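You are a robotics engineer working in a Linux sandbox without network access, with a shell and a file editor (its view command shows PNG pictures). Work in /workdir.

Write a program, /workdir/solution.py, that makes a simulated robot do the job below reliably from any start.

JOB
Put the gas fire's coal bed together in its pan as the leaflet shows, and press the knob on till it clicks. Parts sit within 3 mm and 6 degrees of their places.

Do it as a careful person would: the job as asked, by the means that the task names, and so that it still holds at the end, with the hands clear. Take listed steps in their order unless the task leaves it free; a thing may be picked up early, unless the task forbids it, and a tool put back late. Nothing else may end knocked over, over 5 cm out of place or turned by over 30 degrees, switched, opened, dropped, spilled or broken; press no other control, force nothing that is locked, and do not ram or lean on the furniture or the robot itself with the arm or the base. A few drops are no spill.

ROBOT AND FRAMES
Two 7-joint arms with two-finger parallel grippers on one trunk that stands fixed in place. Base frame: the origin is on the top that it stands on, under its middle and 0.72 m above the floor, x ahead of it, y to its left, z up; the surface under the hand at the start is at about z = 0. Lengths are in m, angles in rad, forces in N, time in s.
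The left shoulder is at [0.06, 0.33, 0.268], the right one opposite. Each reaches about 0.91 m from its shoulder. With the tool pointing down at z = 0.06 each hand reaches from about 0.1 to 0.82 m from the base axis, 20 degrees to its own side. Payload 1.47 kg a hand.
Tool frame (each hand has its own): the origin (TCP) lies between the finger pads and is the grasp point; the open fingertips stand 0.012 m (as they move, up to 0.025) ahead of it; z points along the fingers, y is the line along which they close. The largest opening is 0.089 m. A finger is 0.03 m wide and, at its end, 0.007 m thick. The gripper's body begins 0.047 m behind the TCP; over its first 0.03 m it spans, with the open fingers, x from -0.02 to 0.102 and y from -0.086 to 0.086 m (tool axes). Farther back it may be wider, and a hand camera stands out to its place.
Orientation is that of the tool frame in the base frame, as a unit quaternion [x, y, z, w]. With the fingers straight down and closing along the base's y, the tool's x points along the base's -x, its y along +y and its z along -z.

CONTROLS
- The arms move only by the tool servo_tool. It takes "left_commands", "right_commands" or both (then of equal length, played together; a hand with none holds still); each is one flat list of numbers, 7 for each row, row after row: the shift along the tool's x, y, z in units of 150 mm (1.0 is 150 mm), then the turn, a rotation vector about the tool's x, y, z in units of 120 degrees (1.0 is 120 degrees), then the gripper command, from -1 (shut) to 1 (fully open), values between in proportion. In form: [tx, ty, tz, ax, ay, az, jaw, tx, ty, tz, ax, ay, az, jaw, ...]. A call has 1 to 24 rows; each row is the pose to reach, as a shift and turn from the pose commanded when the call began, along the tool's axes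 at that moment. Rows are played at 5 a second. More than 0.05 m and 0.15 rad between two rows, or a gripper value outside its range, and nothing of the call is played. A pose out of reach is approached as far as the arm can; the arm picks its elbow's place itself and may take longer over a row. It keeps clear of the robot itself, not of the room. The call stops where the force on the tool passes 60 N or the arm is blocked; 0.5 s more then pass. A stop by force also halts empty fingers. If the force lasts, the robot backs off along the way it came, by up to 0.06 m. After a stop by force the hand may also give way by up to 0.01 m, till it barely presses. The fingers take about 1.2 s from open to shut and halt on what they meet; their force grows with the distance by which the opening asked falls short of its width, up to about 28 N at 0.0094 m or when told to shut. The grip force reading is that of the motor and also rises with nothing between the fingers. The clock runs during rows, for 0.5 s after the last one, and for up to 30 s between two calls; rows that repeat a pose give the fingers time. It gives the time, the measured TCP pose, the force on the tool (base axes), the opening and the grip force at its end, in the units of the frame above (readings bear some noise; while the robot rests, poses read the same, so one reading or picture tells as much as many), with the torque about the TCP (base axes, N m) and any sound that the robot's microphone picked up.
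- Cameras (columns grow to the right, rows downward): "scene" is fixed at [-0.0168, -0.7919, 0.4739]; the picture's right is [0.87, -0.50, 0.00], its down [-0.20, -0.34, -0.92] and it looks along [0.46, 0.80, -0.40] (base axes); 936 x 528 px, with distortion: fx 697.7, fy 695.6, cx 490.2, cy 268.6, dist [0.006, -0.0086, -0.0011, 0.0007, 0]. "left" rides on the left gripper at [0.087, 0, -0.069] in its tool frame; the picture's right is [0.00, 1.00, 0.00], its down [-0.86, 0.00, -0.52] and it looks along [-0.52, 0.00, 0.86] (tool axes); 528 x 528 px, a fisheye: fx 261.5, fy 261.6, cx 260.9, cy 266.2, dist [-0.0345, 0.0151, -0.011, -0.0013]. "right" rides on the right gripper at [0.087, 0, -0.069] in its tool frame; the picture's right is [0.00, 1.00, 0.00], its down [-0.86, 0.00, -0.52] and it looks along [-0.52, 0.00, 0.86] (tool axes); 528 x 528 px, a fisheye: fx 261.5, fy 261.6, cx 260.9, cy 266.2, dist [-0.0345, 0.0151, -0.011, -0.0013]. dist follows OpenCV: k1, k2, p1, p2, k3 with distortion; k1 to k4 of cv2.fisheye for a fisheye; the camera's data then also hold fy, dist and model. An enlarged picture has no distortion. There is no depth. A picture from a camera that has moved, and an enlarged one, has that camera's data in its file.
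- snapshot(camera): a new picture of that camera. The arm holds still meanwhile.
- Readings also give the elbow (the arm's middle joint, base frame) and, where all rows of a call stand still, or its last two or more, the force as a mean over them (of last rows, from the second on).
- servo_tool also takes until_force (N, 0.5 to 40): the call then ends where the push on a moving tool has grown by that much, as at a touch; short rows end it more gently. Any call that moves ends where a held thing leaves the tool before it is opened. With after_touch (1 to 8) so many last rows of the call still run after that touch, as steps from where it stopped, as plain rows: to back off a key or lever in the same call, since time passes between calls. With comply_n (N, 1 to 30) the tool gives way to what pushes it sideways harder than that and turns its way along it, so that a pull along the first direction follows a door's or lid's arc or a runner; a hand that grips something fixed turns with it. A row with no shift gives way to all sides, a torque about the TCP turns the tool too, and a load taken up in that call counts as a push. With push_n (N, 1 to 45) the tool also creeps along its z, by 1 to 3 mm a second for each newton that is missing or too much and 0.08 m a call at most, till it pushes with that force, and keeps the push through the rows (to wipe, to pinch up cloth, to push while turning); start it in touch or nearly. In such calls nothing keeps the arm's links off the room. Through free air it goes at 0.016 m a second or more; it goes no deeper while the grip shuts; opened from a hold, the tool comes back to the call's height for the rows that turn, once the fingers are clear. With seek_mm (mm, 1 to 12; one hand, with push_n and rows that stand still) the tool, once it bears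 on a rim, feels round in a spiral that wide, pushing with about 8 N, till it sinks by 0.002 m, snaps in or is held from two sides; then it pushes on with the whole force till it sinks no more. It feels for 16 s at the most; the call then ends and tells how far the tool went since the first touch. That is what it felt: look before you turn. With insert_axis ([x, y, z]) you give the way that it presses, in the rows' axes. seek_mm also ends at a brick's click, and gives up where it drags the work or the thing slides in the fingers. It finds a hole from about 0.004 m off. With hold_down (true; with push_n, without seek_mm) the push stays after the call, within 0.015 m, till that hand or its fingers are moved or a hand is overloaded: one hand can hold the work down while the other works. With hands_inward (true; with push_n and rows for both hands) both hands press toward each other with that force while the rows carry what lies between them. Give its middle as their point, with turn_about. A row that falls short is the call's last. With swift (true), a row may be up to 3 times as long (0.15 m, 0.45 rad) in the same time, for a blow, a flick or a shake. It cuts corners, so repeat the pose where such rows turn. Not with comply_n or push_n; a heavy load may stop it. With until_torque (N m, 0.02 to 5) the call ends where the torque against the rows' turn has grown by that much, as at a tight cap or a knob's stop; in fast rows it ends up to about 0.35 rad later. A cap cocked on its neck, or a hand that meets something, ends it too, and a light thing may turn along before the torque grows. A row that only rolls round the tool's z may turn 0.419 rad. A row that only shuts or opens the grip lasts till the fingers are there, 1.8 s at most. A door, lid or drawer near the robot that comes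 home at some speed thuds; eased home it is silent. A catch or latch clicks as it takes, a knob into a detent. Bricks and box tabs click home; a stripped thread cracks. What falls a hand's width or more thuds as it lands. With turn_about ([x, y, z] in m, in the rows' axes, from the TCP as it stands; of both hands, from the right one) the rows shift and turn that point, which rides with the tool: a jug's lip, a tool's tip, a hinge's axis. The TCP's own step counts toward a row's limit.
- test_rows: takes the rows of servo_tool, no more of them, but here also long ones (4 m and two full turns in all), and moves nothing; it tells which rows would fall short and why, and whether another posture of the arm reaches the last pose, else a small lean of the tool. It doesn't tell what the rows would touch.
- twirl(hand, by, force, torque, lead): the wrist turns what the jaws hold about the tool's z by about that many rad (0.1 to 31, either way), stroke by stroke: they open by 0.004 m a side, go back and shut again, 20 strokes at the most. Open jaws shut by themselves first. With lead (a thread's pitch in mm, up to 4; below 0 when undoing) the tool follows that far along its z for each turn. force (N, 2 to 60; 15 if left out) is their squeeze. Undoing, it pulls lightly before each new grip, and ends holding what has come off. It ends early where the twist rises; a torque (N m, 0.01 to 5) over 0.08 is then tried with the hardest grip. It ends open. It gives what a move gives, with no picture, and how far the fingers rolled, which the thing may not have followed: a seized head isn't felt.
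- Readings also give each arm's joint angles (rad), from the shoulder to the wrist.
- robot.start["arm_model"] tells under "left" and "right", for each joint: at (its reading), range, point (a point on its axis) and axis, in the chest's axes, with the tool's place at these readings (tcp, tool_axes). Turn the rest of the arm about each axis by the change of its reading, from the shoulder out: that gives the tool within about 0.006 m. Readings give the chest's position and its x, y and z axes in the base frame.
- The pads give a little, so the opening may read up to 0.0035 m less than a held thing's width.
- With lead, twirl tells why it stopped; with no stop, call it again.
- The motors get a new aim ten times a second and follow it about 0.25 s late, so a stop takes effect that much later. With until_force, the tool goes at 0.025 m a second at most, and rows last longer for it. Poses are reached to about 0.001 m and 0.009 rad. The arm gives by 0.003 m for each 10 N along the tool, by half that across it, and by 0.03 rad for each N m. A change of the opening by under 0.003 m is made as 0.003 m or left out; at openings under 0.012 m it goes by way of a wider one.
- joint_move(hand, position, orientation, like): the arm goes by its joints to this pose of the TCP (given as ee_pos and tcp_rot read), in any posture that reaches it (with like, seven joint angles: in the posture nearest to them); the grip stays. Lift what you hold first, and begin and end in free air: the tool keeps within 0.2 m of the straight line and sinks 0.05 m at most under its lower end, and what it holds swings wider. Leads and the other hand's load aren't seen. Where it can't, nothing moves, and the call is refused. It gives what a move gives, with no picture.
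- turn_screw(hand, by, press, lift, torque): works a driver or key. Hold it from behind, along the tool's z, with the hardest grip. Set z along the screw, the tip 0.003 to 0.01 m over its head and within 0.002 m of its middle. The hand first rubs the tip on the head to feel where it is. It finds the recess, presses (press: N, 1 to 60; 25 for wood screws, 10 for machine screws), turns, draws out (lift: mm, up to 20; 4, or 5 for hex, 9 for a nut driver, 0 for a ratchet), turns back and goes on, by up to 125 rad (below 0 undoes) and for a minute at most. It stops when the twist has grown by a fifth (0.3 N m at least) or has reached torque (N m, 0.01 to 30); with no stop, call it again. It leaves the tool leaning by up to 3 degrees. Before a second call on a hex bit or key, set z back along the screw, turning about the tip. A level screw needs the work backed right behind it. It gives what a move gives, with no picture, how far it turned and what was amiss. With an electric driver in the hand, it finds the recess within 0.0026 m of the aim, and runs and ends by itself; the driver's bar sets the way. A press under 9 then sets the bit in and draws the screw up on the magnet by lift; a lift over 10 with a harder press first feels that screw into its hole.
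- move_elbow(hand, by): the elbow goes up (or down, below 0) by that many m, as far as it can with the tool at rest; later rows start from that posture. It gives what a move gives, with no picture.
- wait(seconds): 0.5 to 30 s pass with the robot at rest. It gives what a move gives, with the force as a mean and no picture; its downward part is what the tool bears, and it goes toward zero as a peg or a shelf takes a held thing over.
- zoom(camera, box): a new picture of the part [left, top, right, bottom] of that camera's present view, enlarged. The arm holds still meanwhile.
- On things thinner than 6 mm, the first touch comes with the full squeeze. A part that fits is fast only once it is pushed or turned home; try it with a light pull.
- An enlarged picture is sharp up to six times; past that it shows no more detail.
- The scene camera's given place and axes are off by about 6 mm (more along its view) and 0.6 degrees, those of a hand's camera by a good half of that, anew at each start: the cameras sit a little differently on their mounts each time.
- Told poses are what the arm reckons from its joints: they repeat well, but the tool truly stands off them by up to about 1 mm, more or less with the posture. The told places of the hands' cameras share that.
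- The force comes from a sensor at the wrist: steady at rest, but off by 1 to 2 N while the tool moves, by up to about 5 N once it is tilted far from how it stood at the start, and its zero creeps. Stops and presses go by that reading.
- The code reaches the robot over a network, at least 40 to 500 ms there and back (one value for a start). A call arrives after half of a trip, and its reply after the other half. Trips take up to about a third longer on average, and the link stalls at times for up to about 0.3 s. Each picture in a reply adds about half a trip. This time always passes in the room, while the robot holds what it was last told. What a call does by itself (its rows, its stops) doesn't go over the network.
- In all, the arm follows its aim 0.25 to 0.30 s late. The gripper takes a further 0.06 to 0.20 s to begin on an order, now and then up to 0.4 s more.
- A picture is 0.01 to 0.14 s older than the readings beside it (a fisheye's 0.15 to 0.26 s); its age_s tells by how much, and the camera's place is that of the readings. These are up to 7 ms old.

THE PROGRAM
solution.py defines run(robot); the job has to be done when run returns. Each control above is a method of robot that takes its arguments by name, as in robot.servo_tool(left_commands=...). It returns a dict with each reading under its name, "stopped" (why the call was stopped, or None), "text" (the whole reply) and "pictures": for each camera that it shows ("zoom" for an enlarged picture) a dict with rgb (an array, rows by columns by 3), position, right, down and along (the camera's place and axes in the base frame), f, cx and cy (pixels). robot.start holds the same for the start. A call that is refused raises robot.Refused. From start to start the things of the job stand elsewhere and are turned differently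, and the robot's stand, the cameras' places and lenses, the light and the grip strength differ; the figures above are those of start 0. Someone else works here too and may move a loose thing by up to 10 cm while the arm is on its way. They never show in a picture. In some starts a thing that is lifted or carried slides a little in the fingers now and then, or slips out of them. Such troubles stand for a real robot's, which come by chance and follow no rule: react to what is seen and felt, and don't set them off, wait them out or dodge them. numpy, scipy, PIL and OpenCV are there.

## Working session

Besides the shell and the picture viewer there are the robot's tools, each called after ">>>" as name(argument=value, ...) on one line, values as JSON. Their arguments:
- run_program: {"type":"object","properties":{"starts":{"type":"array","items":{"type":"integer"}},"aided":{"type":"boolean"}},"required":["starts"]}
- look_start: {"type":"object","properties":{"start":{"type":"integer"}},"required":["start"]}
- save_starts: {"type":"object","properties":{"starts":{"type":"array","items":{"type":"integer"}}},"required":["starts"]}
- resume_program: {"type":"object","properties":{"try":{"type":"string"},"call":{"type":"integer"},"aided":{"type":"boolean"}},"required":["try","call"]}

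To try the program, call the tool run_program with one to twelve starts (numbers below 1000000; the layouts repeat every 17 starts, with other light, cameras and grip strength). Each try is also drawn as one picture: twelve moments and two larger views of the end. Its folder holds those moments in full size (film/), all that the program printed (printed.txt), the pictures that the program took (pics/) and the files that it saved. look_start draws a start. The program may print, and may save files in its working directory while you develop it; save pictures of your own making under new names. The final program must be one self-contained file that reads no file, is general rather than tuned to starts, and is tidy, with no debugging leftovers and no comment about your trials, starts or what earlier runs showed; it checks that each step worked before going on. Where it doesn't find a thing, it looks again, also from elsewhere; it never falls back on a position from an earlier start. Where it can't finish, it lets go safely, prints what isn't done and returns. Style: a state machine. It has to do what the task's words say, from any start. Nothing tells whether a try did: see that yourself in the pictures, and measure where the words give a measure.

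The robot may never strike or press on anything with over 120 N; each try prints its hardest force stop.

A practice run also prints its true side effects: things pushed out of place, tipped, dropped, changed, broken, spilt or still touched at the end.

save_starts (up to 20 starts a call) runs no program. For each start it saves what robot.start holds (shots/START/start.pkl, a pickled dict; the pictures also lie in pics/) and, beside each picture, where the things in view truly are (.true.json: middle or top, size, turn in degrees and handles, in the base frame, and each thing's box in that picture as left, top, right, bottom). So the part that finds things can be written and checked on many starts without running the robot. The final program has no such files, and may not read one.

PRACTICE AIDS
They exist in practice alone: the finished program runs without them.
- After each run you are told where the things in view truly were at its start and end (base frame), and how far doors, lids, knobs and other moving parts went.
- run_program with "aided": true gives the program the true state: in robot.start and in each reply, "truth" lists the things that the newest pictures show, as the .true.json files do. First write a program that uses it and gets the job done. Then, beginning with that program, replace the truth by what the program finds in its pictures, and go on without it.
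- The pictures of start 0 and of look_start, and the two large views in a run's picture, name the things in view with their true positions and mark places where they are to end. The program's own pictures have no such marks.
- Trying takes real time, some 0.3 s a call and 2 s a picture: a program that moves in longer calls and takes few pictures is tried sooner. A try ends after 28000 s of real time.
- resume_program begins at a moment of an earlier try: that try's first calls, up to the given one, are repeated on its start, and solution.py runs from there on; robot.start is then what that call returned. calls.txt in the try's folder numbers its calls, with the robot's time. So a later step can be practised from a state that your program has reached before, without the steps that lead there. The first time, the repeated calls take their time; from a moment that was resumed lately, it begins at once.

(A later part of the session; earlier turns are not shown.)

```bash
cd /workdir && cat src/f_plan.py src/g_scene.py
```

```text
# ---------------------------------------------------------------- keeping clear

HIGHEST, CRUISE, CLEAR, NARROW = 0.42, 0.15, 0.025, 0.004
LOOK_BACK = 0.07

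COLUMN = Kind("column", Shape().solid(np.vstack([ring(64, -20, n=12), ring(64, 12, n=12)]), 0.0)
              .solid(np.vstack([ring(46, z, n=12) for z in (0, 330)]), 0.0))
MAST = Kind("mast", Shape().solid(np.vstack([ring(50, z, n=12) for z in (0, 100)]), 0.0)
            .solid(np.vstack([ring(25, z, n=12) for z in (0, 700)]), 0.0))


@functools.lru_cache(maxsize=None)
def hand_kind(opening_mm):
    return Kind("hand", hand_shape(opening_mm))


def hand_at(T, opening):
    return Thing(hand_kind(mm(opening)), T)


def whole_hand(opening):
    return np.vstack(hand_points(mm(opening)))


def clearance(points, things):
    return min((thing.gap(points) for thing in things), default=1.0)


def crowding(T, opening, things, table, margin=0.002):
    """The cost of coming to T along the tool and of rising from it; infinite where the hand would touch."""
    fingers, body = (apply(T, p) for p in hand_points(mm(opening)))
    if body[:, 2].min() < table + 0.006 + margin or fingers[:, 2].min() < table - 0.001 + margin:
        return math.inf
    points = np.vstack([fingers, body])
    steps = [0.025 * UP] + [-back * T[:3, 2] for back in (0, 0.02, 0.045, LOOK_BACK)]
    gap = clearance(np.vstack([points + step for step in steps]), things)
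    return math.inf if gap < margin else (max(0.0, 0.016 - gap) / 0.005) ** 2


def arches(arm, a, b, lowest):
    """Polar corners of ways from a to b that rise, go over and come down, the lowest first."""
    for height in np.arange(max(a[2], b[2], lowest), max(HIGHEST, a[2], b[2]) + 0.01, 0.03):
        for nearest, farthest in ((0.25 if abs(a[1] - b[1]) > 0.3 else 0.2, 1.0), (0.26, 0.5), (0.3, 0.36)):
            out, over = a.copy(), b.copy()
            for corner in (out, over):
                corner[0], corner[2] = np.clip(corner[0], nearest, farthest), height
                while arm.stretch(arm.placed(corner)) > ARM_LONGEST and corner[0] > 0.3:
                    corner[0] -= 0.005
            yield [a, out, over, b]


def detours(a, b):
    """Polar corners of ways from a to b by other postures."""
    for radius, height, share in np.random.default_rng(0).uniform((0.28, 0.18, 0), (0.45, 0.36, 1), (24, 3)):
        out, over = (np.r_[radius, end[1], height, share * end[3:5], end[5]] for end in (a, b))
        yield [a, out, over, b]


def routes(arm, start, end, points, things, table, lowest=0.0):
    """Ways from start to end on which these points of the tool keep clear of the things and the table."""
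    def gaps(poses):
        moved = np.vstack([apply(T, points) for T in poses])
        return np.minimum([thing.gap(moved) for thing in things] + [moved[:, 2].min() - table], CLEAR)

    a, b, at_ends = arm.polar(start), arm.polar(end), gaps([start, end])
    needed, tight = at_ends - 0.2 * np.abs(at_ends) - 0.001, []
    for ways in (arches(arm, a, b, lowest), detours(a, b)):
        clear = 0
        for corners in ways:
            poses = arm.sweep(corners) or [end]
            passed = poses + [between(p, q, 0.5) for p, q in zip([start] + poses, poses)]
            far = [T for T in passed if min(apart(T, start)[0], apart(T, end)[0]) >= 0.05]
            least, midway = gaps(passed), gaps(far).min() if far else CLEAR
            if (least >= needed).all() and midway >= CLEAR:
                yield poses
                clear += 1
            elif (least >= np.minimum(needed, NARROW)).all() and midway >= NARROW:
                tight.append((-least.min() - midway, len(tight), poses))
            if clear == 4:
                break
    for _, _, poses in sorted(tight)[:4]:
        yield poses


def viewpoints(arm, target, distance, things, heading):
    """Tool poses from which the hand's camera looks down on a point, the handiest first."""
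    choices, twist = [], arm.polar(arm.aim)[5]
    for towards, lean, farther in itertools.product(np.radians(range(0, 360, 30)), (0.0, -0.3, 0.3), (0.0, 0.06)):
        T = tool_pose(target, towards, lean) @ pose((-0.07, 0, -distance - farther))
        cost = arm.strain(T) + 3 * abs(lean) + 20 * farther + 4 * abs(wrap(towards - heading))
        if cost < math.inf and clearance(apply(T, whole_hand(FULL_OPENING)), things) > CLEAR:
            choices.append((cost + 0.3 * abs(arm.polar(T)[5] - twist), len(choices), T))
    return [T for _, _, T in sorted(choices)]


# ---------------------------------------------------------------- choosing a grip and a goal

ROOMS_TO_GRIP = ((0.020, 0.0), (0.008, 3.0))
ROOM_TO_RELEASE = 0.010
STEEPEST = math.radians(66)
ROUNDABOUT, PER_TILT = 30.0, 16.0
MEETING_POINTS = ((0.33, 0.0, 0.21), (0.30, 0.0, 0.28))

Pick = collections.namedtuple("Pick", "cost thing arm grip opening")
Goal = collections.namedtuple("Goal", "cost way place taker", defaults=[None])


def cheapest(choices):
    return sorted((choice for choice in choices if choice.cost < math.inf), key=lambda choice: choice.cost)


def same_places(kind, where):
    """The poses in which a part fills the same place."""
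    count = kind.turns or 24
    return [where @ flat(0, 0, 0, 2 * math.pi * i / count) for i in range(count)]


def effort(arm, T):
    if lean_of(T @ TOOL_DOWN) > STEEPEST:
        return math.inf
    return max(arm.strain(T), arm.strain(backed(T, LOOK_BACK)))


class Planner:
    """Weighs the ways to bring a part to a seat: straight, by way of the other hand, or by way of the table.

    Without a seat the part is only to be put aside. `margin` is the least gap between the hand and other things."""

    def __init__(self, scene, thing, seat, margin=0.002):
        self.scene, self.thing, self.kind, self.seat, self.margin = scene, thing, thing.kind, seat, margin
        self.others, self.table = scene.others(thing), scene.table
        self.placing_costs = {}

    def pick(self, arm, where, grip, others):
        T = where @ grip.tool
        cost = grip.cost + effort(arm, T)
        if cost == math.inf or crowding(T, grip.width, others, self.table) == math.inf:
            return Pick(math.inf, self.thing, arm, grip, FULL_OPENING)
        crowded, opening = min((crowding(T, opening, others, self.table) + extra, opening)
                               for room, extra in ROOMS_TO_GRIP for opening in [min(grip.width + room, FULL_OPENING)])
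        return Pick(cost + crowded, self.thing, arm, grip, opening)

    def placing(self, arm, place, grip):
        """The cost of having the part at a place and letting go of it there."""
        T = place @ grip.tool
        key = (arm.name, mm(grip.width), *(T.round(4).ravel() + 0.0))
        if key not in self.placing_costs:
            cost = effort(arm, T)
            if cost < math.inf:
                cost += crowding(T, grip.width + ROOM_TO_RELEASE, self.others, self.table, self.margin)
            self.placing_costs[key] = cost
        return self.placing_costs[key]

    def seatings(self, arm, grip):
        """A coal fits in any turn, but is put as the leaflet draws it wherever that can be done."""
        places = [] if self.seat is None else same_places(self.kind, self.seat)
        return cheapest(Goal(self.placing(arm, place, grip) + 12 * (turn > 0 and self.kind is COAL), "seat", place)
                        for turn, place in enumerate(places))

    def clear_of_others(self, place):
        return clearance(Thing(self.kind, place).surface, self.others)

    def passings(self, giver, grip):
        """Places in the air where both hands meet in a V and the other one takes the part for its seat."""
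        taker, goals = self.scene.partner(giver), []
        for second in self.kind.grips:
            a, b = grip.tool[:3, 2], second.tool[:3, 2]
            onward = self.seatings(taker, second) if -0.6 < a @ b < 0.5 else []
            if not onward:
                continue
            level = pose(rotvec=Rotation.align_vectors([(0, -giver.side, 0), -UP], unit([a - b, a + b]))[0].as_rotvec())
            level = shifted(level, -apply(level, (grip.tool[:3, 3] + second.tool[:3, 3]) / 2))
            for point, yaw in itertools.product(MEETING_POINTS, (0.0, -0.4, 0.4)):
                place = flat(*point, yaw) @ level
                cost = ROUNDABOUT + onward[0].cost + self.placing(giver, place, grip) + 20 * point[2] + abs(yaw)
                if cost < math.inf and self.clear_of_others(place) > CLEAR:
                    taking = self.pick(taker, place, second, self.others + [hand_at(place @ grip.tool, grip.width)])
                    cost += crowding(place @ grip.tool, grip.width + ROOM_TO_RELEASE,
                                     [hand_at(place @ second.tool, second.width)], self.table)
                    goals.append(Goal(cost + taking.cost, "hand", place, taking))
        return cheapest(goals)

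    def landing(self, grip):
        """The pose nearest to upright in which the part can be put on the table in this grip, and its cost."""
        axis = grip.tool[:3, 2] - 0.001 * grip.tool[:3, 0]
        swing = unit(np.cross(UP, axis)) * math.acos(np.clip(-axis[2], -1, 1))
        for share in np.linspace(0, 1, 19):
            lie = self.kind.resting(pose(rotvec=share * swing), self.table)
            T = lie @ grip.tool
            if lean_of(T @ TOOL_DOWN) < STEEPEST - 0.05 and crowding(T, grip.width, [], self.table, self.margin) == 0:
                break
        topples = self.kind in HOLDERS and share > 0
        cost = ROUNDABOUT + 10 + PER_TILT * lean_of(lie) + 100 * topples
        return shifted(lie, -apply(lie, self.kind.middle) * (1, 1, 0)), cost

    def spots(self):
        """Free places on the table, each with its cost: the best are roomy and handy for the arm by the seat."""
        aim = self.thing.middle if self.seat is None else self.seat[:3, 3]
        shoulder = min((arm.shoulder for arm in self.scene.arms), key=lambda point: np.linalg.norm(point - aim))
        spots = []
        for spot in self.scene.table_grid():
            room = clearance(np.array([[*spot, self.table + 0.02]]), self.others)
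            cost = 120 * max(0.0, 0.08 + 0.6 * self.kind.radius - room) + 6 * np.linalg.norm(spot - self.thing.middle[:2])
            if room > 0.05:
                spots.append((cost + 25 * abs(np.linalg.norm(spot - shoulder[:2]) - 0.42), *spot))
        return sorted(spots)

    def set_downs(self, arm, grip):
        lie, landing = self.landing(grip)
        spots = [spot for spot in self.spots if 0.22 < np.linalg.norm(spot[1:] - arm.shoulder[:2]) < 0.66]
        rough = cheapest(Goal(landing + cost + effort(arm, place @ grip.tool), "table", place)
                         for cost, x, y in spots[:8] for yaw in np.radians(range(0, 360, 30))
                         for place in [flat(x, y, 0, yaw) @ lie])
        return cheapest(goal._replace(cost=goal.cost + self.placing(arm, goal.place, grip) + max(0.0, 10 - 200 * room))
                        for goal in rough[:30] if (room := self.clear_of_others(goal.place)) > 0.015)

    def goals(self, arm, grip):
        """What an arm can do with the part in this grip, the best first."""
        straight = self.seatings(arm, grip)
        yield from (goal for goal in straight[:3] if goal.cost < ROUNDABOUT)
        yield from cheapest([goal for goal in straight[:3] if goal.cost >= ROUNDABOUT]
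                            + self.passings(arm, grip)[:3] + self.set_downs(arm, grip)[:4])

    def picks(self):
        return cheapest(self.pick(arm, self.thing.pose, grip, self.others)
                        for arm in self.scene.arms for grip in self.kind.grips_at(self.thing.pose))

    def straight_moves(self):
        return [(pick, goal) for pick in self.picks for goal in self.seatings(pick.arm, pick.grip)[:1]]

    def roundabout_moves(self):
        picks = sorted(self.picks, key=lambda pick: pick.cost + self.landing(pick.grip)[1])
        picks = [pick for arm in self.scene.arms for pick in [pick for pick in picks if pick.arm is arm][:6]]
        return [(pick, goal) for pick in picks
                for goal in self.passings(pick.arm, pick.grip)[:2] + self.set_downs(pick.arm, pick.grip)[:1]]


def presses(scene, knob):
    """Ways to set shut fingers on the middle of the knob, the best first. Leaning ones touch it with their edge."""
    top, others, choices = apply(knob.pose, 2 * KNOB.middle), scene.others(knob), []
    for arm, heading, lean in itertools.product(scene.arms, np.radians(ALL_ROUND), (0.0, 0.2, 0.35)):
        T = tool_pose(top, heading, lean) @ pose((-0.9 * FINGER_HALF * (lean > 0), 0, -fingertip(0.0)))
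        cost = arm.strain(T) + 20 * lean + (arm is not scene.active) + crowding(T, 0.0, others, scene.table)
        choices.append(Pick(cost, knob, arm, Grip(inv(knob.pose) @ T, 0.0, 0.0), 0.0))
    return cheapest(choices)


def moves(planners):
    """Pairs of a pick and a goal for any of these planners' parts, the best first."""
    def cost(move):
        return move[0].cost + move[1].cost

    straight = sorted((move for planner in planners for move in planner.straight_moves()), key=cost)[:24]
    yield from (move for move in straight if cost(move) < ROUNDABOUT)
    yield from sorted([move for move in straight if cost(move) >= ROUNDABOUT]
                      + [move for planner in planners for move in planner.roundabout_moves()], key=cost)[:24]


# ---------------------------------------------------------------- what is known, and looking for the rest

PLAIN, SURE, GOOD, FAIR, FAINT = 0.8, 0.68, 0.52, 0.42, 0.25
LEVELS = (0.0, 0.034, 0.07)

# Places to look from, for either arm: radius, bearing, outward tilt and twist.
SURVEYS = ([(0.36, bearing, 0.0, -1.3) for bearing in (0.75, 0.0, -0.75)],
           [(0.25, bearing, 0.0, 0.0) for bearing in (-1.1, 0.0, 1.1)] + [(0.46, 0.5, 0.0, 0.0), (0.46, -0.4, 0.0, 0.0)],
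           [(0.32, bearing, 0.5, 0.0) for bearing in (0.7, 0.0, -0.7)])


@functools.lru_cache(maxsize=14)
def overhead_of(view, height):
    return Overhead(view, height)


class Scene:
    """The things found so far, and the moves of the arms that serve to look at them."""

    def __init__(self, arms):
        self.arms, self.active = arms, arms[0]
        self.robot_parts = [Thing(COLUMN, pose((*arm.shoulder[:2], 0))) for arm in arms] + [Thing(MAST, pose())]
        self.things, self.seated, self.ruled_out = [], [], []
        self.pan, self.table, self.ground = None, 0.0, None
        self.on_table = [thing.middle[:2] for thing in self.robot_parts]

    def of_kind(self, kind):
        return [thing for thing in self.things if thing.kind is kind]

    def loose_parts(self):
        return [thing for thing in self.things if thing.kind.depth and thing not in self.seated]

    def others(self, thing):
        return [other for other in self.things + self.robot_parts if other is not thing]

    def partner(self, arm):
        return self.arms[arm is self.arms[0]]

    def around(self, arm, thing):
        """The other things, with the other hand."""
        partner = self.partner(arm)
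        return self.others(thing) + [hand_at(partner.tool, partner.opening)]

    def table_grid(self):
        """Points that lie between things that stand on the table, and so are on it too."""
        sides = ConvexHull(self.on_table).equations
        grid = np.array(list(itertools.product(np.arange(0.1, 0.7, 0.03), np.arange(-1.0, 1.0, 0.03))))
        return grid[(grid @ sides[:, :2].T + sides[:, 2]).max(axis=1) < 0]

    # -- moving about

    def travel(self, arm, end):
        """Go to a pose round all known things. Tells whether the tool got there."""
        points = whole_hand(max(arm.opening, arm.order))
        if arm.load:
            points = np.vstack([points, Thing(arm.load.kind, arm.in_hand).surface])
        lowest = CRUISE if not arm.load and apart(arm.aim, end)[0] > 0.12 else 0.0
        for poses in routes(arm, arm.aim, end, points, self.around(arm, arm.load), self.table, lowest):
            if arm.can_follow(poses):
                return arm.play(poses)
        return False

    def park(self, arm):
        if apart(arm.aim, arm.parked)[0] > 0.01 and not self.travel(arm, arm.parked):
            arm.move(raised(arm.aim, max(0.0, arm.parked[2, 3] - arm.aim[2, 3])), until_force=15)
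        strange = np.abs(np.array(arm.read("joint angles")) - PARKED_JOINTS).max() > 1.2
        if (strange or apart(arm.aim, arm.parked)[0] > 0.01) and arm.aim[2, 3] > 0.3:
            arm.unwind()

    def use(self, arm):
        """Make room for an arm."""
        self.park(self.partner(arm))
        self.active = arm

    def look_at(self, target, distance, heading):
        """A view down on a point by the handier arm, or None."""
        def bother(arm):
            return np.linalg.norm(target[:2] - arm.shoulder[:2]) + (0.0 if arm is self.active else 0.35)

        for arm in sorted(self.arms, key=bother):
            for T in viewpoints(arm, target, distance, self.others(None), heading)[:3]:
                self.use(arm)
                if self.travel(arm, T):
                    return arm.look()
        return None

    def look_round(self, target, distance, turns):
        """Views on a point from several sides."""
        views = (self.look_at(target, distance, self.active.polar(pose(target))[1] + turn) for turn in turns)
        return [view for view in views if view]

    def survey(self, arm, stations):
        self.use(arm)
        arm.order = FULL_OPENING
        poses = [arm.placed([radius, arm.side * bearing, 0.34, 0, -tilt, arm.side * twist])
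                 for radius, bearing, tilt, twist in stations]
        return [arm.look() for T in poses if self.travel(arm, T)]

    # -- finding

    def within_reach(self, points):
        distances = [np.linalg.norm(points[:, :2] - arm.shoulder[:2], axis=1) for arm in self.arms]
        return (np.min(distances, axis=0) < 0.75) & (points[:, 0] > -0.05)

    def belongs(self, views, thing):
        """From 0 to 1: how far the top round a thing looks like the top that the pan stands on."""
        if self.ground is None or not thing.kind.depth and thing.kind not in (RACK, STAND):
            return 1.0
        if self.pan.gap(thing.middle[None]) < thing.kind.radius + 0.05:
            return 1.0
        colours = colours_around(views, thing, self.table)
        return min(1.0, 0.3 + 2 * likeness(colours, [self.ground]).mean()) if len(colours) else 0.5

    def fits_in(self, thing):
        return not any(collide(thing, other) for other in self.others(thing))

    def seeds(self, views, kind, near, fallen):
        """Rough poses at which single views seem to show a thing of a kind besides the known ones."""
        known = self.others(None)

        def free(points):
            ok = self.within_reach(points)
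            if near is not None:
                ok &= np.linalg.norm(points[:, :2] - near[:2], axis=1) < 0.22
            for other in known:
                ok &= other.kind.shape.depth_of(apply(inv(other.pose), points)) < 0.002
            return ok

        def rough(rests, count):
            plane = self.table + (0.2 if kind is LEAFLET else 0.0)
            return [(view, guess) for view in views for rest in rests
                    for guess in overhead_of(view, plane).candidates(kind, raised(rest, self.table), free, count)]

        spread = RESTING if self.pan else RESTING * (1, 1, 5, 1, 1, 1)
        standing = raised(kind.lies[0], HOLDER_FLOOR if kind in HOLDERS else 0.0)
        seeds = [refine([view], guess, known, spread) for view, guess in rough([standing], 4)]
        if fallen:
            lying = rough([raised(lie, level) for lie in kind.lies for level in LEVELS], 2)
            lying.sort(key=lambda pair: -pair[1].score)
            seeds += [refine([view], guess, known, LOOSE, (10, 6, 3, 2)) for view, guess in lying[:48]]
        seeds.sort(key=lambda thing: -thing.score)
        holder, places = HOLDERS.get(kind, (None, ()))
        return [Thing(kind, thing.pose @ place) for thing in self.of_kind(holder) for place in places] + seeds

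    def guesses(self, views, kind, near=None, fallen=False):
        """Things of a kind that the views together seem to show, the likeliest first."""
        spread = LOOSE if fallen else RESTING if self.pan else RESTING * (1, 1, 5, 1, 1, 1)
        tried, found = [], []
        for seed in self.seeds(views, kind, near, fallen):
            showing = [view for view in views if in_sight(view, seed)]
            if showing and len(tried) < 14 and not any(alike(seed, other) for other in tried + self.ruled_out):
                tried.append(seed)
                thing = refine(showing, seed, self.others(None), spread, (10, 6, 3, 1.5) if fallen else (6, 3, 1.5))
                thing.score *= self.belongs(showing, thing)
                if thing.score > FAINT and self.fits_in(thing):
                    found.append(thing)
        centre = self.pan.middle if self.pan else np.zeros(3)
        return sorted(found, key=lambda thing: 0.6 * max(0.5, np.linalg.norm(thing.middle - centre)) - thing.score)

    def closer(self, guess):
        """A thing as near views from several sides show it, in whatever way it lies."""
        kind, others, distance = guess.kind, self.others(guess), 0.07 + guess.kind.radius
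        views = self.look_round(guess.middle, distance, (1.0, -1.0))
        if not views:
            return guess
        starts = spun(settled(guess, self.table), 18 if kind is COAL else 2)
        if not kind.turns:
            starts += spun(Thing(kind, pose(guess.middle - kind.middle)), len(starts))
        thing = best_of(views, starts, others, RESTING * (1, 1, 2, 1, 1, 1), (10, 5, 3, 1.5))
        thing = lengthwise(views, thing, others, RESTING)
        if kind.depth and (thing.score < PLAIN or lean_of(thing.pose) > 0.01):
            views += self.look_round(thing.middle, distance, (0.0,))
            thing = refine(views, thing, others, RESTING, (3, 1.5))
            lying = best_of(views, [guess, thing] + tumbled(views, thing, others), others, LOOSE, (8, 4, 2, 1.5))
            lying = lengthwise(views, lying, others, LOOSE)
            if lying.score > 1.08 * thing.score:
                thing = lying
        thing = settled(rolled_right(views, thing, others), self.table)
        thing.score *= self.belongs(views, thing)
        return thing

    def find(self, kind, views, near=None, fallen=False):
        """Look for one more thing of a kind in these views, and from close by where they leave doubt."""
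        large = kind in (PAN, LEAFLET)
        guesses = self.guesses(views, kind, near, fallen)
        fresh = (guess for guess in guesses if not any(alike(guess, other, 0.02, 0.3) for other in self.ruled_out))
        for guess in itertools.islice(fresh, 3):
            thing = guess if large or (guess.score > SURE and not fallen) else self.closer(guess)
            thing = thing if large else settled(thing, self.table)
            if thing.score > (FAIR if large else GOOD) and self.fits_in(thing):
                self.things.append(thing)
                self.add_holder(thing, views)
                if kind not in (RACK, STAND):
                    self.on_table.append(thing.middle[:2])
                return thing
            self.ruled_out.append(guess)
        return None

    def add_holder(self, part, views):
        """Note the holder in which a part stands, if it isn't known yet."""
        holder, places = HOLDERS.get(part.kind, (None, ()))
        if holder and lean_of(part.pose) < 0.05 and clearance(part.pose[None, :3, 3], self.of_kind(holder)) > 0:
            starts = [Thing(holder, holder.resting(part.pose @ inv(place), self.table)) for place in places]
            thing = best_of([view for view in views if in_sight(view, part)] or views, starts, self.things)
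            if thing.score > FAIR and self.fits_in(thing):
                self.things.append(thing)

    def hunt(self, kind, near=None):
        """Look for a thing of a kind afresh: round a point if one is given, then all over the table."""
        self.ruled_out, fallen = [], kind.depth > 0
        if near is not None:
            views = self.look_round(np.r_[near[:2], self.table], 0.22, (1.0, 0.0, -1.0))
            if thing := self.find(kind, views, near, fallen):
                return thing
        for stations in SURVEYS:
            for arm in (self.active, self.partner(self.active)):
                if thing := self.find(kind, self.survey(arm, stations), None, fallen):
                    return thing
        return None

    # -- the pan

    def calibrate(self, arm):
        """Look at the pan from three sides to learn how the hand's camera sits. Gives the views if that worked."""
        self.use(arm)
        radius, bearing = arm.polar(self.pan.pose)[:2]
        views = []
        for twist, tilt_x, tilt_y, distance in ((-1.5, -0.3, 0, 0.27), (1.5, 0.3, 0, 0.27), (0, 0, -0.25, 0.19)):
            over = arm.placed([radius, bearing, self.table, tilt_x, tilt_y, twist]) @ pose((-0.04, 0, -distance))
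            polar = arm.polar(over)
            polar[0] = max(polar[0], 0.2)
            while polar[0] > 0.2 and (arm.stretch(arm.placed(polar)) > ARM_LONGEST - 0.04 or clearance(
                    apply(arm.placed(polar), whole_hand(FULL_OPENING)), self.others(None)) < CLEAR):
                polar[0] -= 0.01
            if self.travel(arm, arm.placed(polar)):
                views.append(arm.look())
        if len(views) < 2:
            return []
        correction, pan = calibrate(views, self.pan, self.others(self.pan))
        if pan.score < GOOD:
            return []
        arm.mount, self.pan.pose, self.table = arm.mount @ correction, pan.pose, pan.pose[2, 3]
        self.ground = (np.median(colours_around(views, pan, self.table), axis=0), (0.45, 0.15, 0.05))
        return views

    def shift_pan(self, where):
        for thing in self.seated:
            thing.pose = where @ inv(self.pan.pose) @ thing.pose
        self.pan.pose = where

    def follow_pan(self, views):
        """Bring the pan's pose up to date from near views. Tells whether they show it about where it was."""
        level = Thing(PAN, flat(*self.pan.pose[:2, 3], self.table, yaw_of(self.pan.pose)))
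        pan = refine(views, level, self.others(self.pan), PAN_DRIFT, (4, 2, 1.5), 0.0)
        if pan.score < GOOD:
            starts = [Thing(PAN, shifted(level.pose, step)) for step in ring(10, 0, n=6)]
            pushed = best_of(views, starts, self.others(self.pan), RESTING, (10, 5, 3, 1.5), 0.0)
            if pushed.score > max(FAIR, 1.25 * pan.score):
                pan = pushed
        if pan.score > FAINT:
            self.shift_pan(pan.pose)
        return pan.score > FAINT

    def find_pan_again(self):
        """Look whether the pan is still at its place, and for it elsewhere if not. Tells whether it was found."""
        if self.follow_pan(self.look_round(self.pan.middle, 0.2, (1.0, -1.0))):
            return True
        known = [self.pan] + self.seated
        self.things = [thing for thing in self.things if thing not in known]
        found = self.hunt(PAN, self.pan.middle)
        self.things = known + [thing for thing in self.things if thing is not found]
        if found:
            self.shift_pan(found.pose)
        return found is not None

    # -- checking

    def recheck(self, view, thing):
        """Bring a thing's pose up to date from a near view. Tells whether it is still about there."""
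        upright = lean_of(thing.pose) < 0.01
        starts = spun(thing) if thing.kind is COAL and upright else [thing]
        spread = RESTING * (0.5, 0.5, 0.15, 1, 1, 0.5) if upright else LOOSE * 0.35
        others = self.around(view.arm, thing)
        seen = lengthwise([view], best_of([view], starts, others, spread), others, spread)
        if seen.score > FAIR:
            thing.pose = settled(seen, self.table).pose
        return seen.score > FAIR

    def sits(self, thing, foot):
        """Look whether a part is in its seat, given in the pan's frame, and note where it is."""
        kind, others, views = thing.kind, self.others(thing), []
        heading = yaw_of(self.active.aim)
        for turn in (0.8, -0.8, 2.4):
            view = self.look_at(apply(self.pan.pose @ foot, kind.middle), 0.06 + 0.7 * kind.radius, heading + turn)
            if not view:
                continue
            views.append(view)
            self.follow_pan(views)
            seat = self.pan.pose @ foot
            inside = refine(views, Thing(kind, seat), others, IN_SEAT, (3, 2, 1.5))
            starts = [thing, inside] + [Thing(kind, raised(seat, share * kind.depth)) for share in (0.5, 1)]
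            free = lengthwise(views, best_of(views, starts, others, LOOSE * 0.6, (6, 3, 2, 1.5)), others, LOOSE * 0.6)
            seen = rolled_right(views, inside if inside.score > 0.9 * free.score else free, others)
            thing.pose, thing.score = seen.pose, seen.score
            if seen.score > FAIR and in_place(seen, seat):
                return True
        return False
```

```bash
cd /workdir && cat src/h_job.py src/i_run.py
```

```text
# ---------------------------------------------------------------- the job

MOST_ATTEMPTS = 14
LIFT, HOVER, MOST_SLIDE = 0.015, 0.010, 0.008
KNOB_PUSH = 45

# Where to try, from the seat's middle in the pan's frame, while a part lands on the seat's rim.
PROBES = 1.2 * MM * np.array([(0, 0, 0), (0, 0, 0), (0, 1, 0), (0, -1, 0), (1, 0, 0), (-1, 0, 0),
                              (1, 1, 0), (-1, -1, 0), (1, -1, 0), (-1, 1, 0)])


class Job:
    """The state machine. Each state is a method that gives the next one, or None at the end."""

    def __init__(self, robot):
        self.robot, readings = robot, dict(robot.start)
        self.arms = [Arm(robot, readings, name) for name in ("left", "right")]
        self.scene = Scene(self.arms)
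        self.views = []
        self.placed = [None] * len(STEPS)
        self.attempts = collections.Counter()
        self.step = None                    # the step that the part in work is for; None if it is put aside
        self.pick = self.goal = self.origin = None
        self.carries = self.misses = 0
        self.inspected = True
        self.trouble = ""

    def run(self):
        state = self.start
        while state:
            try:
                state = state()
            except self.robot.Refused as refusal:
                state = self.report if self.trouble else self.fail(f"the robot refused a call ({refusal})")

    def fail(self, trouble):
        self.trouble = trouble
        return self.finish

    @property
    def arm(self):
        return self.pick.arm

    @property
    def part(self):
        return self.pick.thing

    @property
    def clicked(self):
        return any("snap" in sound or "click" in sound for arm in self.arms for sound in arm.heard)

    # -- getting to know the table

    def start(self):
        for arm in self.arms:
            arm.move(raised(arm.aim, max(0.0, 0.33 - arm.aim[2, 3])))
        for arm in sorted(self.arms, key=lambda arm: -arm.side * arm.polar(arm.aim)[1]):
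            self.scene.park(arm)
        return self.find_pan

    def find_pan(self):
        scene = self.scene
        for arm in self.arms:
            views = scene.survey(arm, SURVEYS[0]) or [arm.look()]
            arm.mount = mount_by_fingers(views)
            self.views += views
        best = max(self.views, key=lambda view: max((pan.score for pan in scene.guesses([view], PAN)), default=0))
        scene.pan = scene.find(PAN, [best]) or scene.hunt(PAN)
        if not scene.pan:
            return self.fail("the pan was not found")
        scene.table = scene.pan.pose[2, 3]
        if not scene.find(LEAFLET, self.views):
            scene.hunt(LEAFLET)
        return self.calibrate

    def calibrate(self):
        views = [view for arm in self.arms[::-1] for view in self.scene.calibrate(arm) or self.scene.calibrate(arm)]
        self.views += views
        return self.take_stock if views else self.fail("the cameras got no good view of the pan")

    def take_stock(self):
        scene, parts = self.scene, [kind for kind, _ in STEPS]
        for leaflet in scene.of_kind(LEAFLET):
            leaflet.pose = refine([v for v in self.views if in_sight(v, leaflet)] or self.views, leaflet, []).pose
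        for kind in [RACK, STAND] + parts:
            scene.find(kind, self.views)
        for kind in parts:
            if len(scene.of_kind(kind)) < parts.count(kind):
                scene.hunt(kind)
        return self.choose

    # -- choosing

    def foot(self, step):
        """A step's seat in the pan's frame. A coal goes midway between its place and the hole under it."""
        kind, foot = STEPS[step]
        for support in self.scene.of_kind(SUPPORT) if kind is COAL else ():
            own = inv(self.scene.pan.pose) @ support.pose
            offsets = (apply(own, [(x, 0, 0) for x in HOLES]) - foot[:3, 3]) * (1, 1, 0)
            foot = shifted(foot, min(offsets, key=np.linalg.norm) / 2)
        return foot

    def seat(self, step):
        return None if step is None else self.scene.pan.pose @ self.foot(step)

    def options(self, step):
        """Groups of parts to move for a step, each with the step it is moved for, in the order to try them."""
        kind, loose = STEPS[step][0], self.scene.loose_parts()
        entering = [Thing(kind, raised(self.seat(step), height)) for height in (0.0, 0.025)]
        blocking = [thing for thing in loose if clearance(thing.surface, entering) < 0.003]
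        if len(blocking) > 1 or any(thing.kind is not kind for thing in blocking):
            yield blocking, None
        wanted = [thing for thing in loose if thing.kind is kind]
        astray = [thing for thing in wanted if self.scene.pan.gap(thing.surface) < 0.02]
        for group in ([thing for thing in blocking if thing.kind is kind], astray, wanted):
            yield group, step
        near_by = [thing for thing in loose if clearance(thing.surface, wanted + entering) < 0.035]
        yield [thing for thing in near_by if thing not in wanted] or near_by, None

    def choose(self):
        scene = self.scene
        if not self.inspected:
            return self.inspect
        if all(self.placed):
            return self.finish if self.clicked and self.attempts["press"] else self.press
        step = self.placed.index(None)
        kind = STEPS[step][0]
        self.attempts[step] += 1
        if self.attempts[step] > MOST_ATTEMPTS:
            return self.fail(f"the {kind.name} would not go into its place")
        if not any(thing.kind is kind for thing in scene.loose_parts()):
            return self.choose if scene.hunt(kind) else self.fail(f"no {kind.name} was found")
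        for group, self.step in self.options(step):
            for self.pick, goal in moves([Planner(scene, thing, self.seat(self.step)) for thing in group]):
                scene.use(self.arm)
                if self.feasible(goal):
                    return self.approach
        return self.fail(f"there is no way to take the {kind.name} to its place")

    def feasible(self, goal):
        """Ask the robot whether the arm can go to the part and on to the goal."""
        arm, scene, hand = self.arm, self.scene, whole_hand(self.pick.opening)
        pick, place = self.part.pose @ self.pick.grip.tool, goal.place @ self.pick.grip.tool
        rise = self.part.kind.depth + LIFT
        lifted = arm.lifted(pick, rise)
        there = next(routes(arm, arm.aim, backed(pick, LOOK_BACK), hand, scene.others(None), scene.table, CRUISE), None)
        over = next(routes(arm, lifted, raised(place, rise), hand, scene.others(self.part), scene.table), None)
        return there and over and arm.can_follow(there, [pick, lifted], over, [place])

    # -- taking a part

    def come_near(self, pick):
        pick.arm.order = pick.opening
        return self.scene.travel(pick.arm, backed(pick.thing.pose @ pick.grip.tool, LOOK_BACK))

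    def back_off(self, arm):
        arm.move(backed(arm.aim, LOOK_BACK), 0.02)

    def take(self, pick):
        """Go in and close the fingers on a part. Tells whether they hold it; if not, the hand has backed off."""
        _, thing, arm, grip, opening = pick
        expected, target = Thing(thing.kind, thing.pose), thing.pose @ grip.tool
        arm.move(backed(target, LOOK_BACK - 0.01))
        if arm.move(target, 0.005, until_force=10) and self.scene.recheck(arm.look(), thing):
            if alike(thing, expected, 0.004, 0.1):
                arm.grip(0.0)
                if abs(arm.opening - grip.width) < 0.006:
                    arm.load, arm.gripped, arm.slide = thing, inv(grip.tool), np.zeros(6)
                    return True
                arm.grip(opening)
        self.back_off(arm)
        return False

    def let_go(self, arm):
        if arm.load:
            arm.load.pose, arm.load = arm.tool @ arm.in_hand, None
        arm.grip(arm.opening + ROOM_TO_RELEASE + 0.002)
        self.back_off(arm)

    def watch_part(self):
        """Look how the held part sits in the fingers. Gives the view, or None if they are empty."""
        arm, part = self.arm, self.part
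        view = arm.look()
        if not arm.holding:
            return None
        slide, part.score = sighted_in_hand(view, part.kind, arm.gripped, arm.slide)
        if part.score > FAINT:
            arm.slide = slide
        part.pose = view.tool @ arm.in_hand
        return view

    def approach(self):
        planned = Thing(self.part.kind, self.part.pose)
        if not self.come_near(self.pick):
            self.scene.park(self.arm)
            return self.choose
        if not self.scene.recheck(self.arm.look(), self.part):
            return self.look_again
        return self.grasp if alike(self.part, planned, 0.006, 0.12) else self.choose

    def grasp(self):
        return self.lift if self.take(self.pick) else self.locate

    def lift(self):
        arm = self.arm
        for each in self.arms:
            each.heard.clear()
        self.origin, self.carries = self.part.pose, 0
        if not arm.move(arm.lifted(arm.aim, self.part.kind.depth + LIFT), 0.008, until_force=20) and arm.holding:
            return self.put_down
        if not self.watch_part():
            return self.lost
        return self.carry if arm.slide[2] < MOST_SLIDE else self.put_back

    def put_back(self):
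        """The part has slid toward the fingertips: put it back to take it anew, if it goes back to its place."""
        arm = self.arm
        arm.move(self.tool_for(self.origin, -0.008), 0.002, until_force=4)
        if arm.holding and arm.tool[2, 3] - self.tool_for(self.origin)[2, 3] > 0.005:
            return self.retreat
        self.let_go(arm)
        return self.locate

    # -- carrying it

    def tool_for(self, place, height=0.0):
        """The tool's pose with the held part so far above a place."""
        return raised(place @ inv(self.arm.in_hand), height)

    def carry(self):
        arm, kind = self.arm, self.part.kind
        self.carries += 1
        seat = self.seat(self.step) if self.carries <= 4 else None
        grip = Grip(inv(arm.in_hand), self.pick.grip.width, 0.0)
        ways = {"seat": (kind.depth + 0.025, self.align), "hand": (0.0, self.hand_over), "table": (0.025, self.set_down)}
        for self.goal in Planner(self.scene, self.part, seat, margin=0.0).goals(arm, grip):
            height, state = ways[self.goal.way]
            if self.scene.travel(arm, self.tool_for(self.goal.place, height)):
                self.goal, self.misses = self.goal._replace(place=inv(self.scene.pan.pose) @ self.goal.place), 0
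                return state
            if not self.watch_part():
                return self.lost
        return self.put_down

    def hand_over(self):
        scene, giver, taking = self.scene, self.arm, self.goal.taker
        if not self.watch_part():
            return self.lost
        if self.come_near(taking) and self.watch_part() and scene.recheck(taking.arm.look(), self.part):
            if self.take(taking):
                self.let_go(giver)
                self.pick = taking
        scene.use(self.arm)
        return self.carry if self.watch_part() else self.lost

    def set_down(self):
        if not self.watch_part():
            return self.lost
        lowest = self.part.kind.lowest(self.part.pose)
        self.arm.move(raised(self.arm.aim, self.scene.table - lowest - 0.01), 0.003, until_force=4)
        self.let_go(self.arm)
        return self.locate

    def lower_to_touch(self, arm):
        arm.move(raised(arm.aim, self.scene.table - arm.aim[2, 3]), 0.005, until_force=5)
        self.let_go(arm)

    def put_down(self):
        """Put the part down where it is."""
        self.lower_to_touch(self.arm)
        self.inspected = False
        return self.locate

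    # -- seating it

    def seated_tool(self, height=0.0):
        return self.tool_for(self.scene.pan.pose @ shifted(self.goal.place, PROBES[self.misses]), height)

    def align(self):
        arm = self.arm
        for _ in range(4):
            view = self.watch_part()
            if not view:
                return self.lost
            if not self.scene.follow_pan([view]):
                self.step, self.inspected = None, False
                return self.carry
            hover = self.seated_tool(self.part.kind.depth + HOVER)
            distance, angle = apart(hover, arm.tool)
            if not arm.move(hover, 0.006, until_force=8):
                return self.retreat
            if distance < 0.003 and angle < 0.025:
                break
        return self.insert

    def retreat(self):
        self.arm.move(raised(self.arm.aim, 0.02), 0.01)
        return self.carry if self.watch_part() else self.lost

    def insert(self):
        arm, depth = self.arm, self.part.kind.depth
        arm.move(self.seated_tool(depth + 0.004), 0.005, until_force=6)
        arm.move(self.seated_tool(-0.01), 0.002, until_force=6)
        if not arm.holding:
            return self.lost
        if arm.tool[2, 3] - self.seated_tool()[2, 3] < 0.5 * depth:
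            return self.release
        if self.misses == len(PROBES) - 1:
            self.step = None
            return self.retreat
        self.misses += 1
        arm.move(raised(arm.aim, HOVER), 0.01)
        return self.align

    def release(self):
        self.let_go(self.arm)
        return self.check

    def check(self):
        """Turned as it was put in, the part has to be at the very place of its step."""
        foot = shifted(self.goal.place, STEPS[self.step][1][:3, 3] - self.goal.place[:3, 3])
        if not self.scene.sits(self.part, foot):
            return self.locate
        self.placed[self.step] = self.part
        self.scene.seated.append(self.part)
        return self.choose

    # -- finding a part again

    def lost(self):
        self.let_go(self.arm)
        self.inspected &= self.scene.pan.gap(self.part.middle[None]) > 0.15
        return self.look_again

    def locate(self):
        scene, part = self.scene, self.part
        seen = scene.closer(part)
        if seen.score < GOOD:
            return self.look_again
        part.pose = seen.pose
        return self.choose

    def look_again(self):
        self.scene.things.remove(self.part)
        if not self.scene.hunt(self.part.kind, self.part.middle):
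            return self.fail(f"the {self.part.kind.name} was not found again")
        return self.choose

    # -- the end

    def press(self):
        """Push the knob home with shut fingers. They give way sideways, for it binds under a side load."""
        scene, knob = self.scene, self.placed[-1]
        self.attempts["press"] += 1
        if self.attempts["press"] > 4:
            return self.fail("the knob did not click")
        for _, _, arm, grip, _ in presses(scene, knob)[:8]:
            scene.use(arm)
            arm.order, T = 0.0, knob.pose @ grip.tool
            if scene.travel(arm, raised(T, 0.02)):
                arm.grip(0.0)
                arm.move(raised(T, -0.008), 0.003, until_force=6)
                for push, rows in ((KNOB_PUSH, 20), (1, 12)):
                    arm.play([arm.aim] * rows, push_n=push, comply_n=2)
                arm.move(raised(T, 0.04), 0.02)
                break
        self.inspected = False
        return self.choose

    def inspect(self):
        """Look at each part that was put in; one that has left its seat is to be put in again."""
        scene, self.inspected = self.scene, True
        if not scene.find_pan_again():
            return self.fail("the pan was not found again")
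        for step, thing in enumerate(self.placed):
            if not thing or (thing.kind is KNOB and self.clicked):
                continue
            own, place = inv(scene.pan.pose) @ thing.pose, STEPS[step][1]
            foot = min(same_places(thing.kind, place), key=lambda foot: apart(foot, own)[1])
            if not scene.sits(thing, flat(*place[:3, 3], yaw_of(foot if thing.kind.turns else own))):
                self.placed[step] = None
                scene.seated.remove(thing)
                if thing.score < GOOD:
                    scene.things.remove(thing)
                    scene.hunt(thing.kind, thing.middle)
        return self.choose

    def finish(self):
        for arm in (self.scene.active, self.scene.partner(self.scene.active)):
            if arm.holding:
                self.lower_to_touch(arm)
            self.scene.park(arm)
        return self.report

    def report(self):
        undone = [kind.name for (kind, _), thing in zip(STEPS, self.placed) if not thing]
        if not self.trouble:
            print("The coal bed is laid and the knob has clicked on.")
            return None
        print(f"Not finished: {self.trouble}. Not in place: {', '.join(undone) or 'nothing'}.",
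              f"The knob has {'' if self.clicked and self.placed[-1] else 'not '}clicked on.")
        return None


def run(robot):
    Job(robot).run()
```

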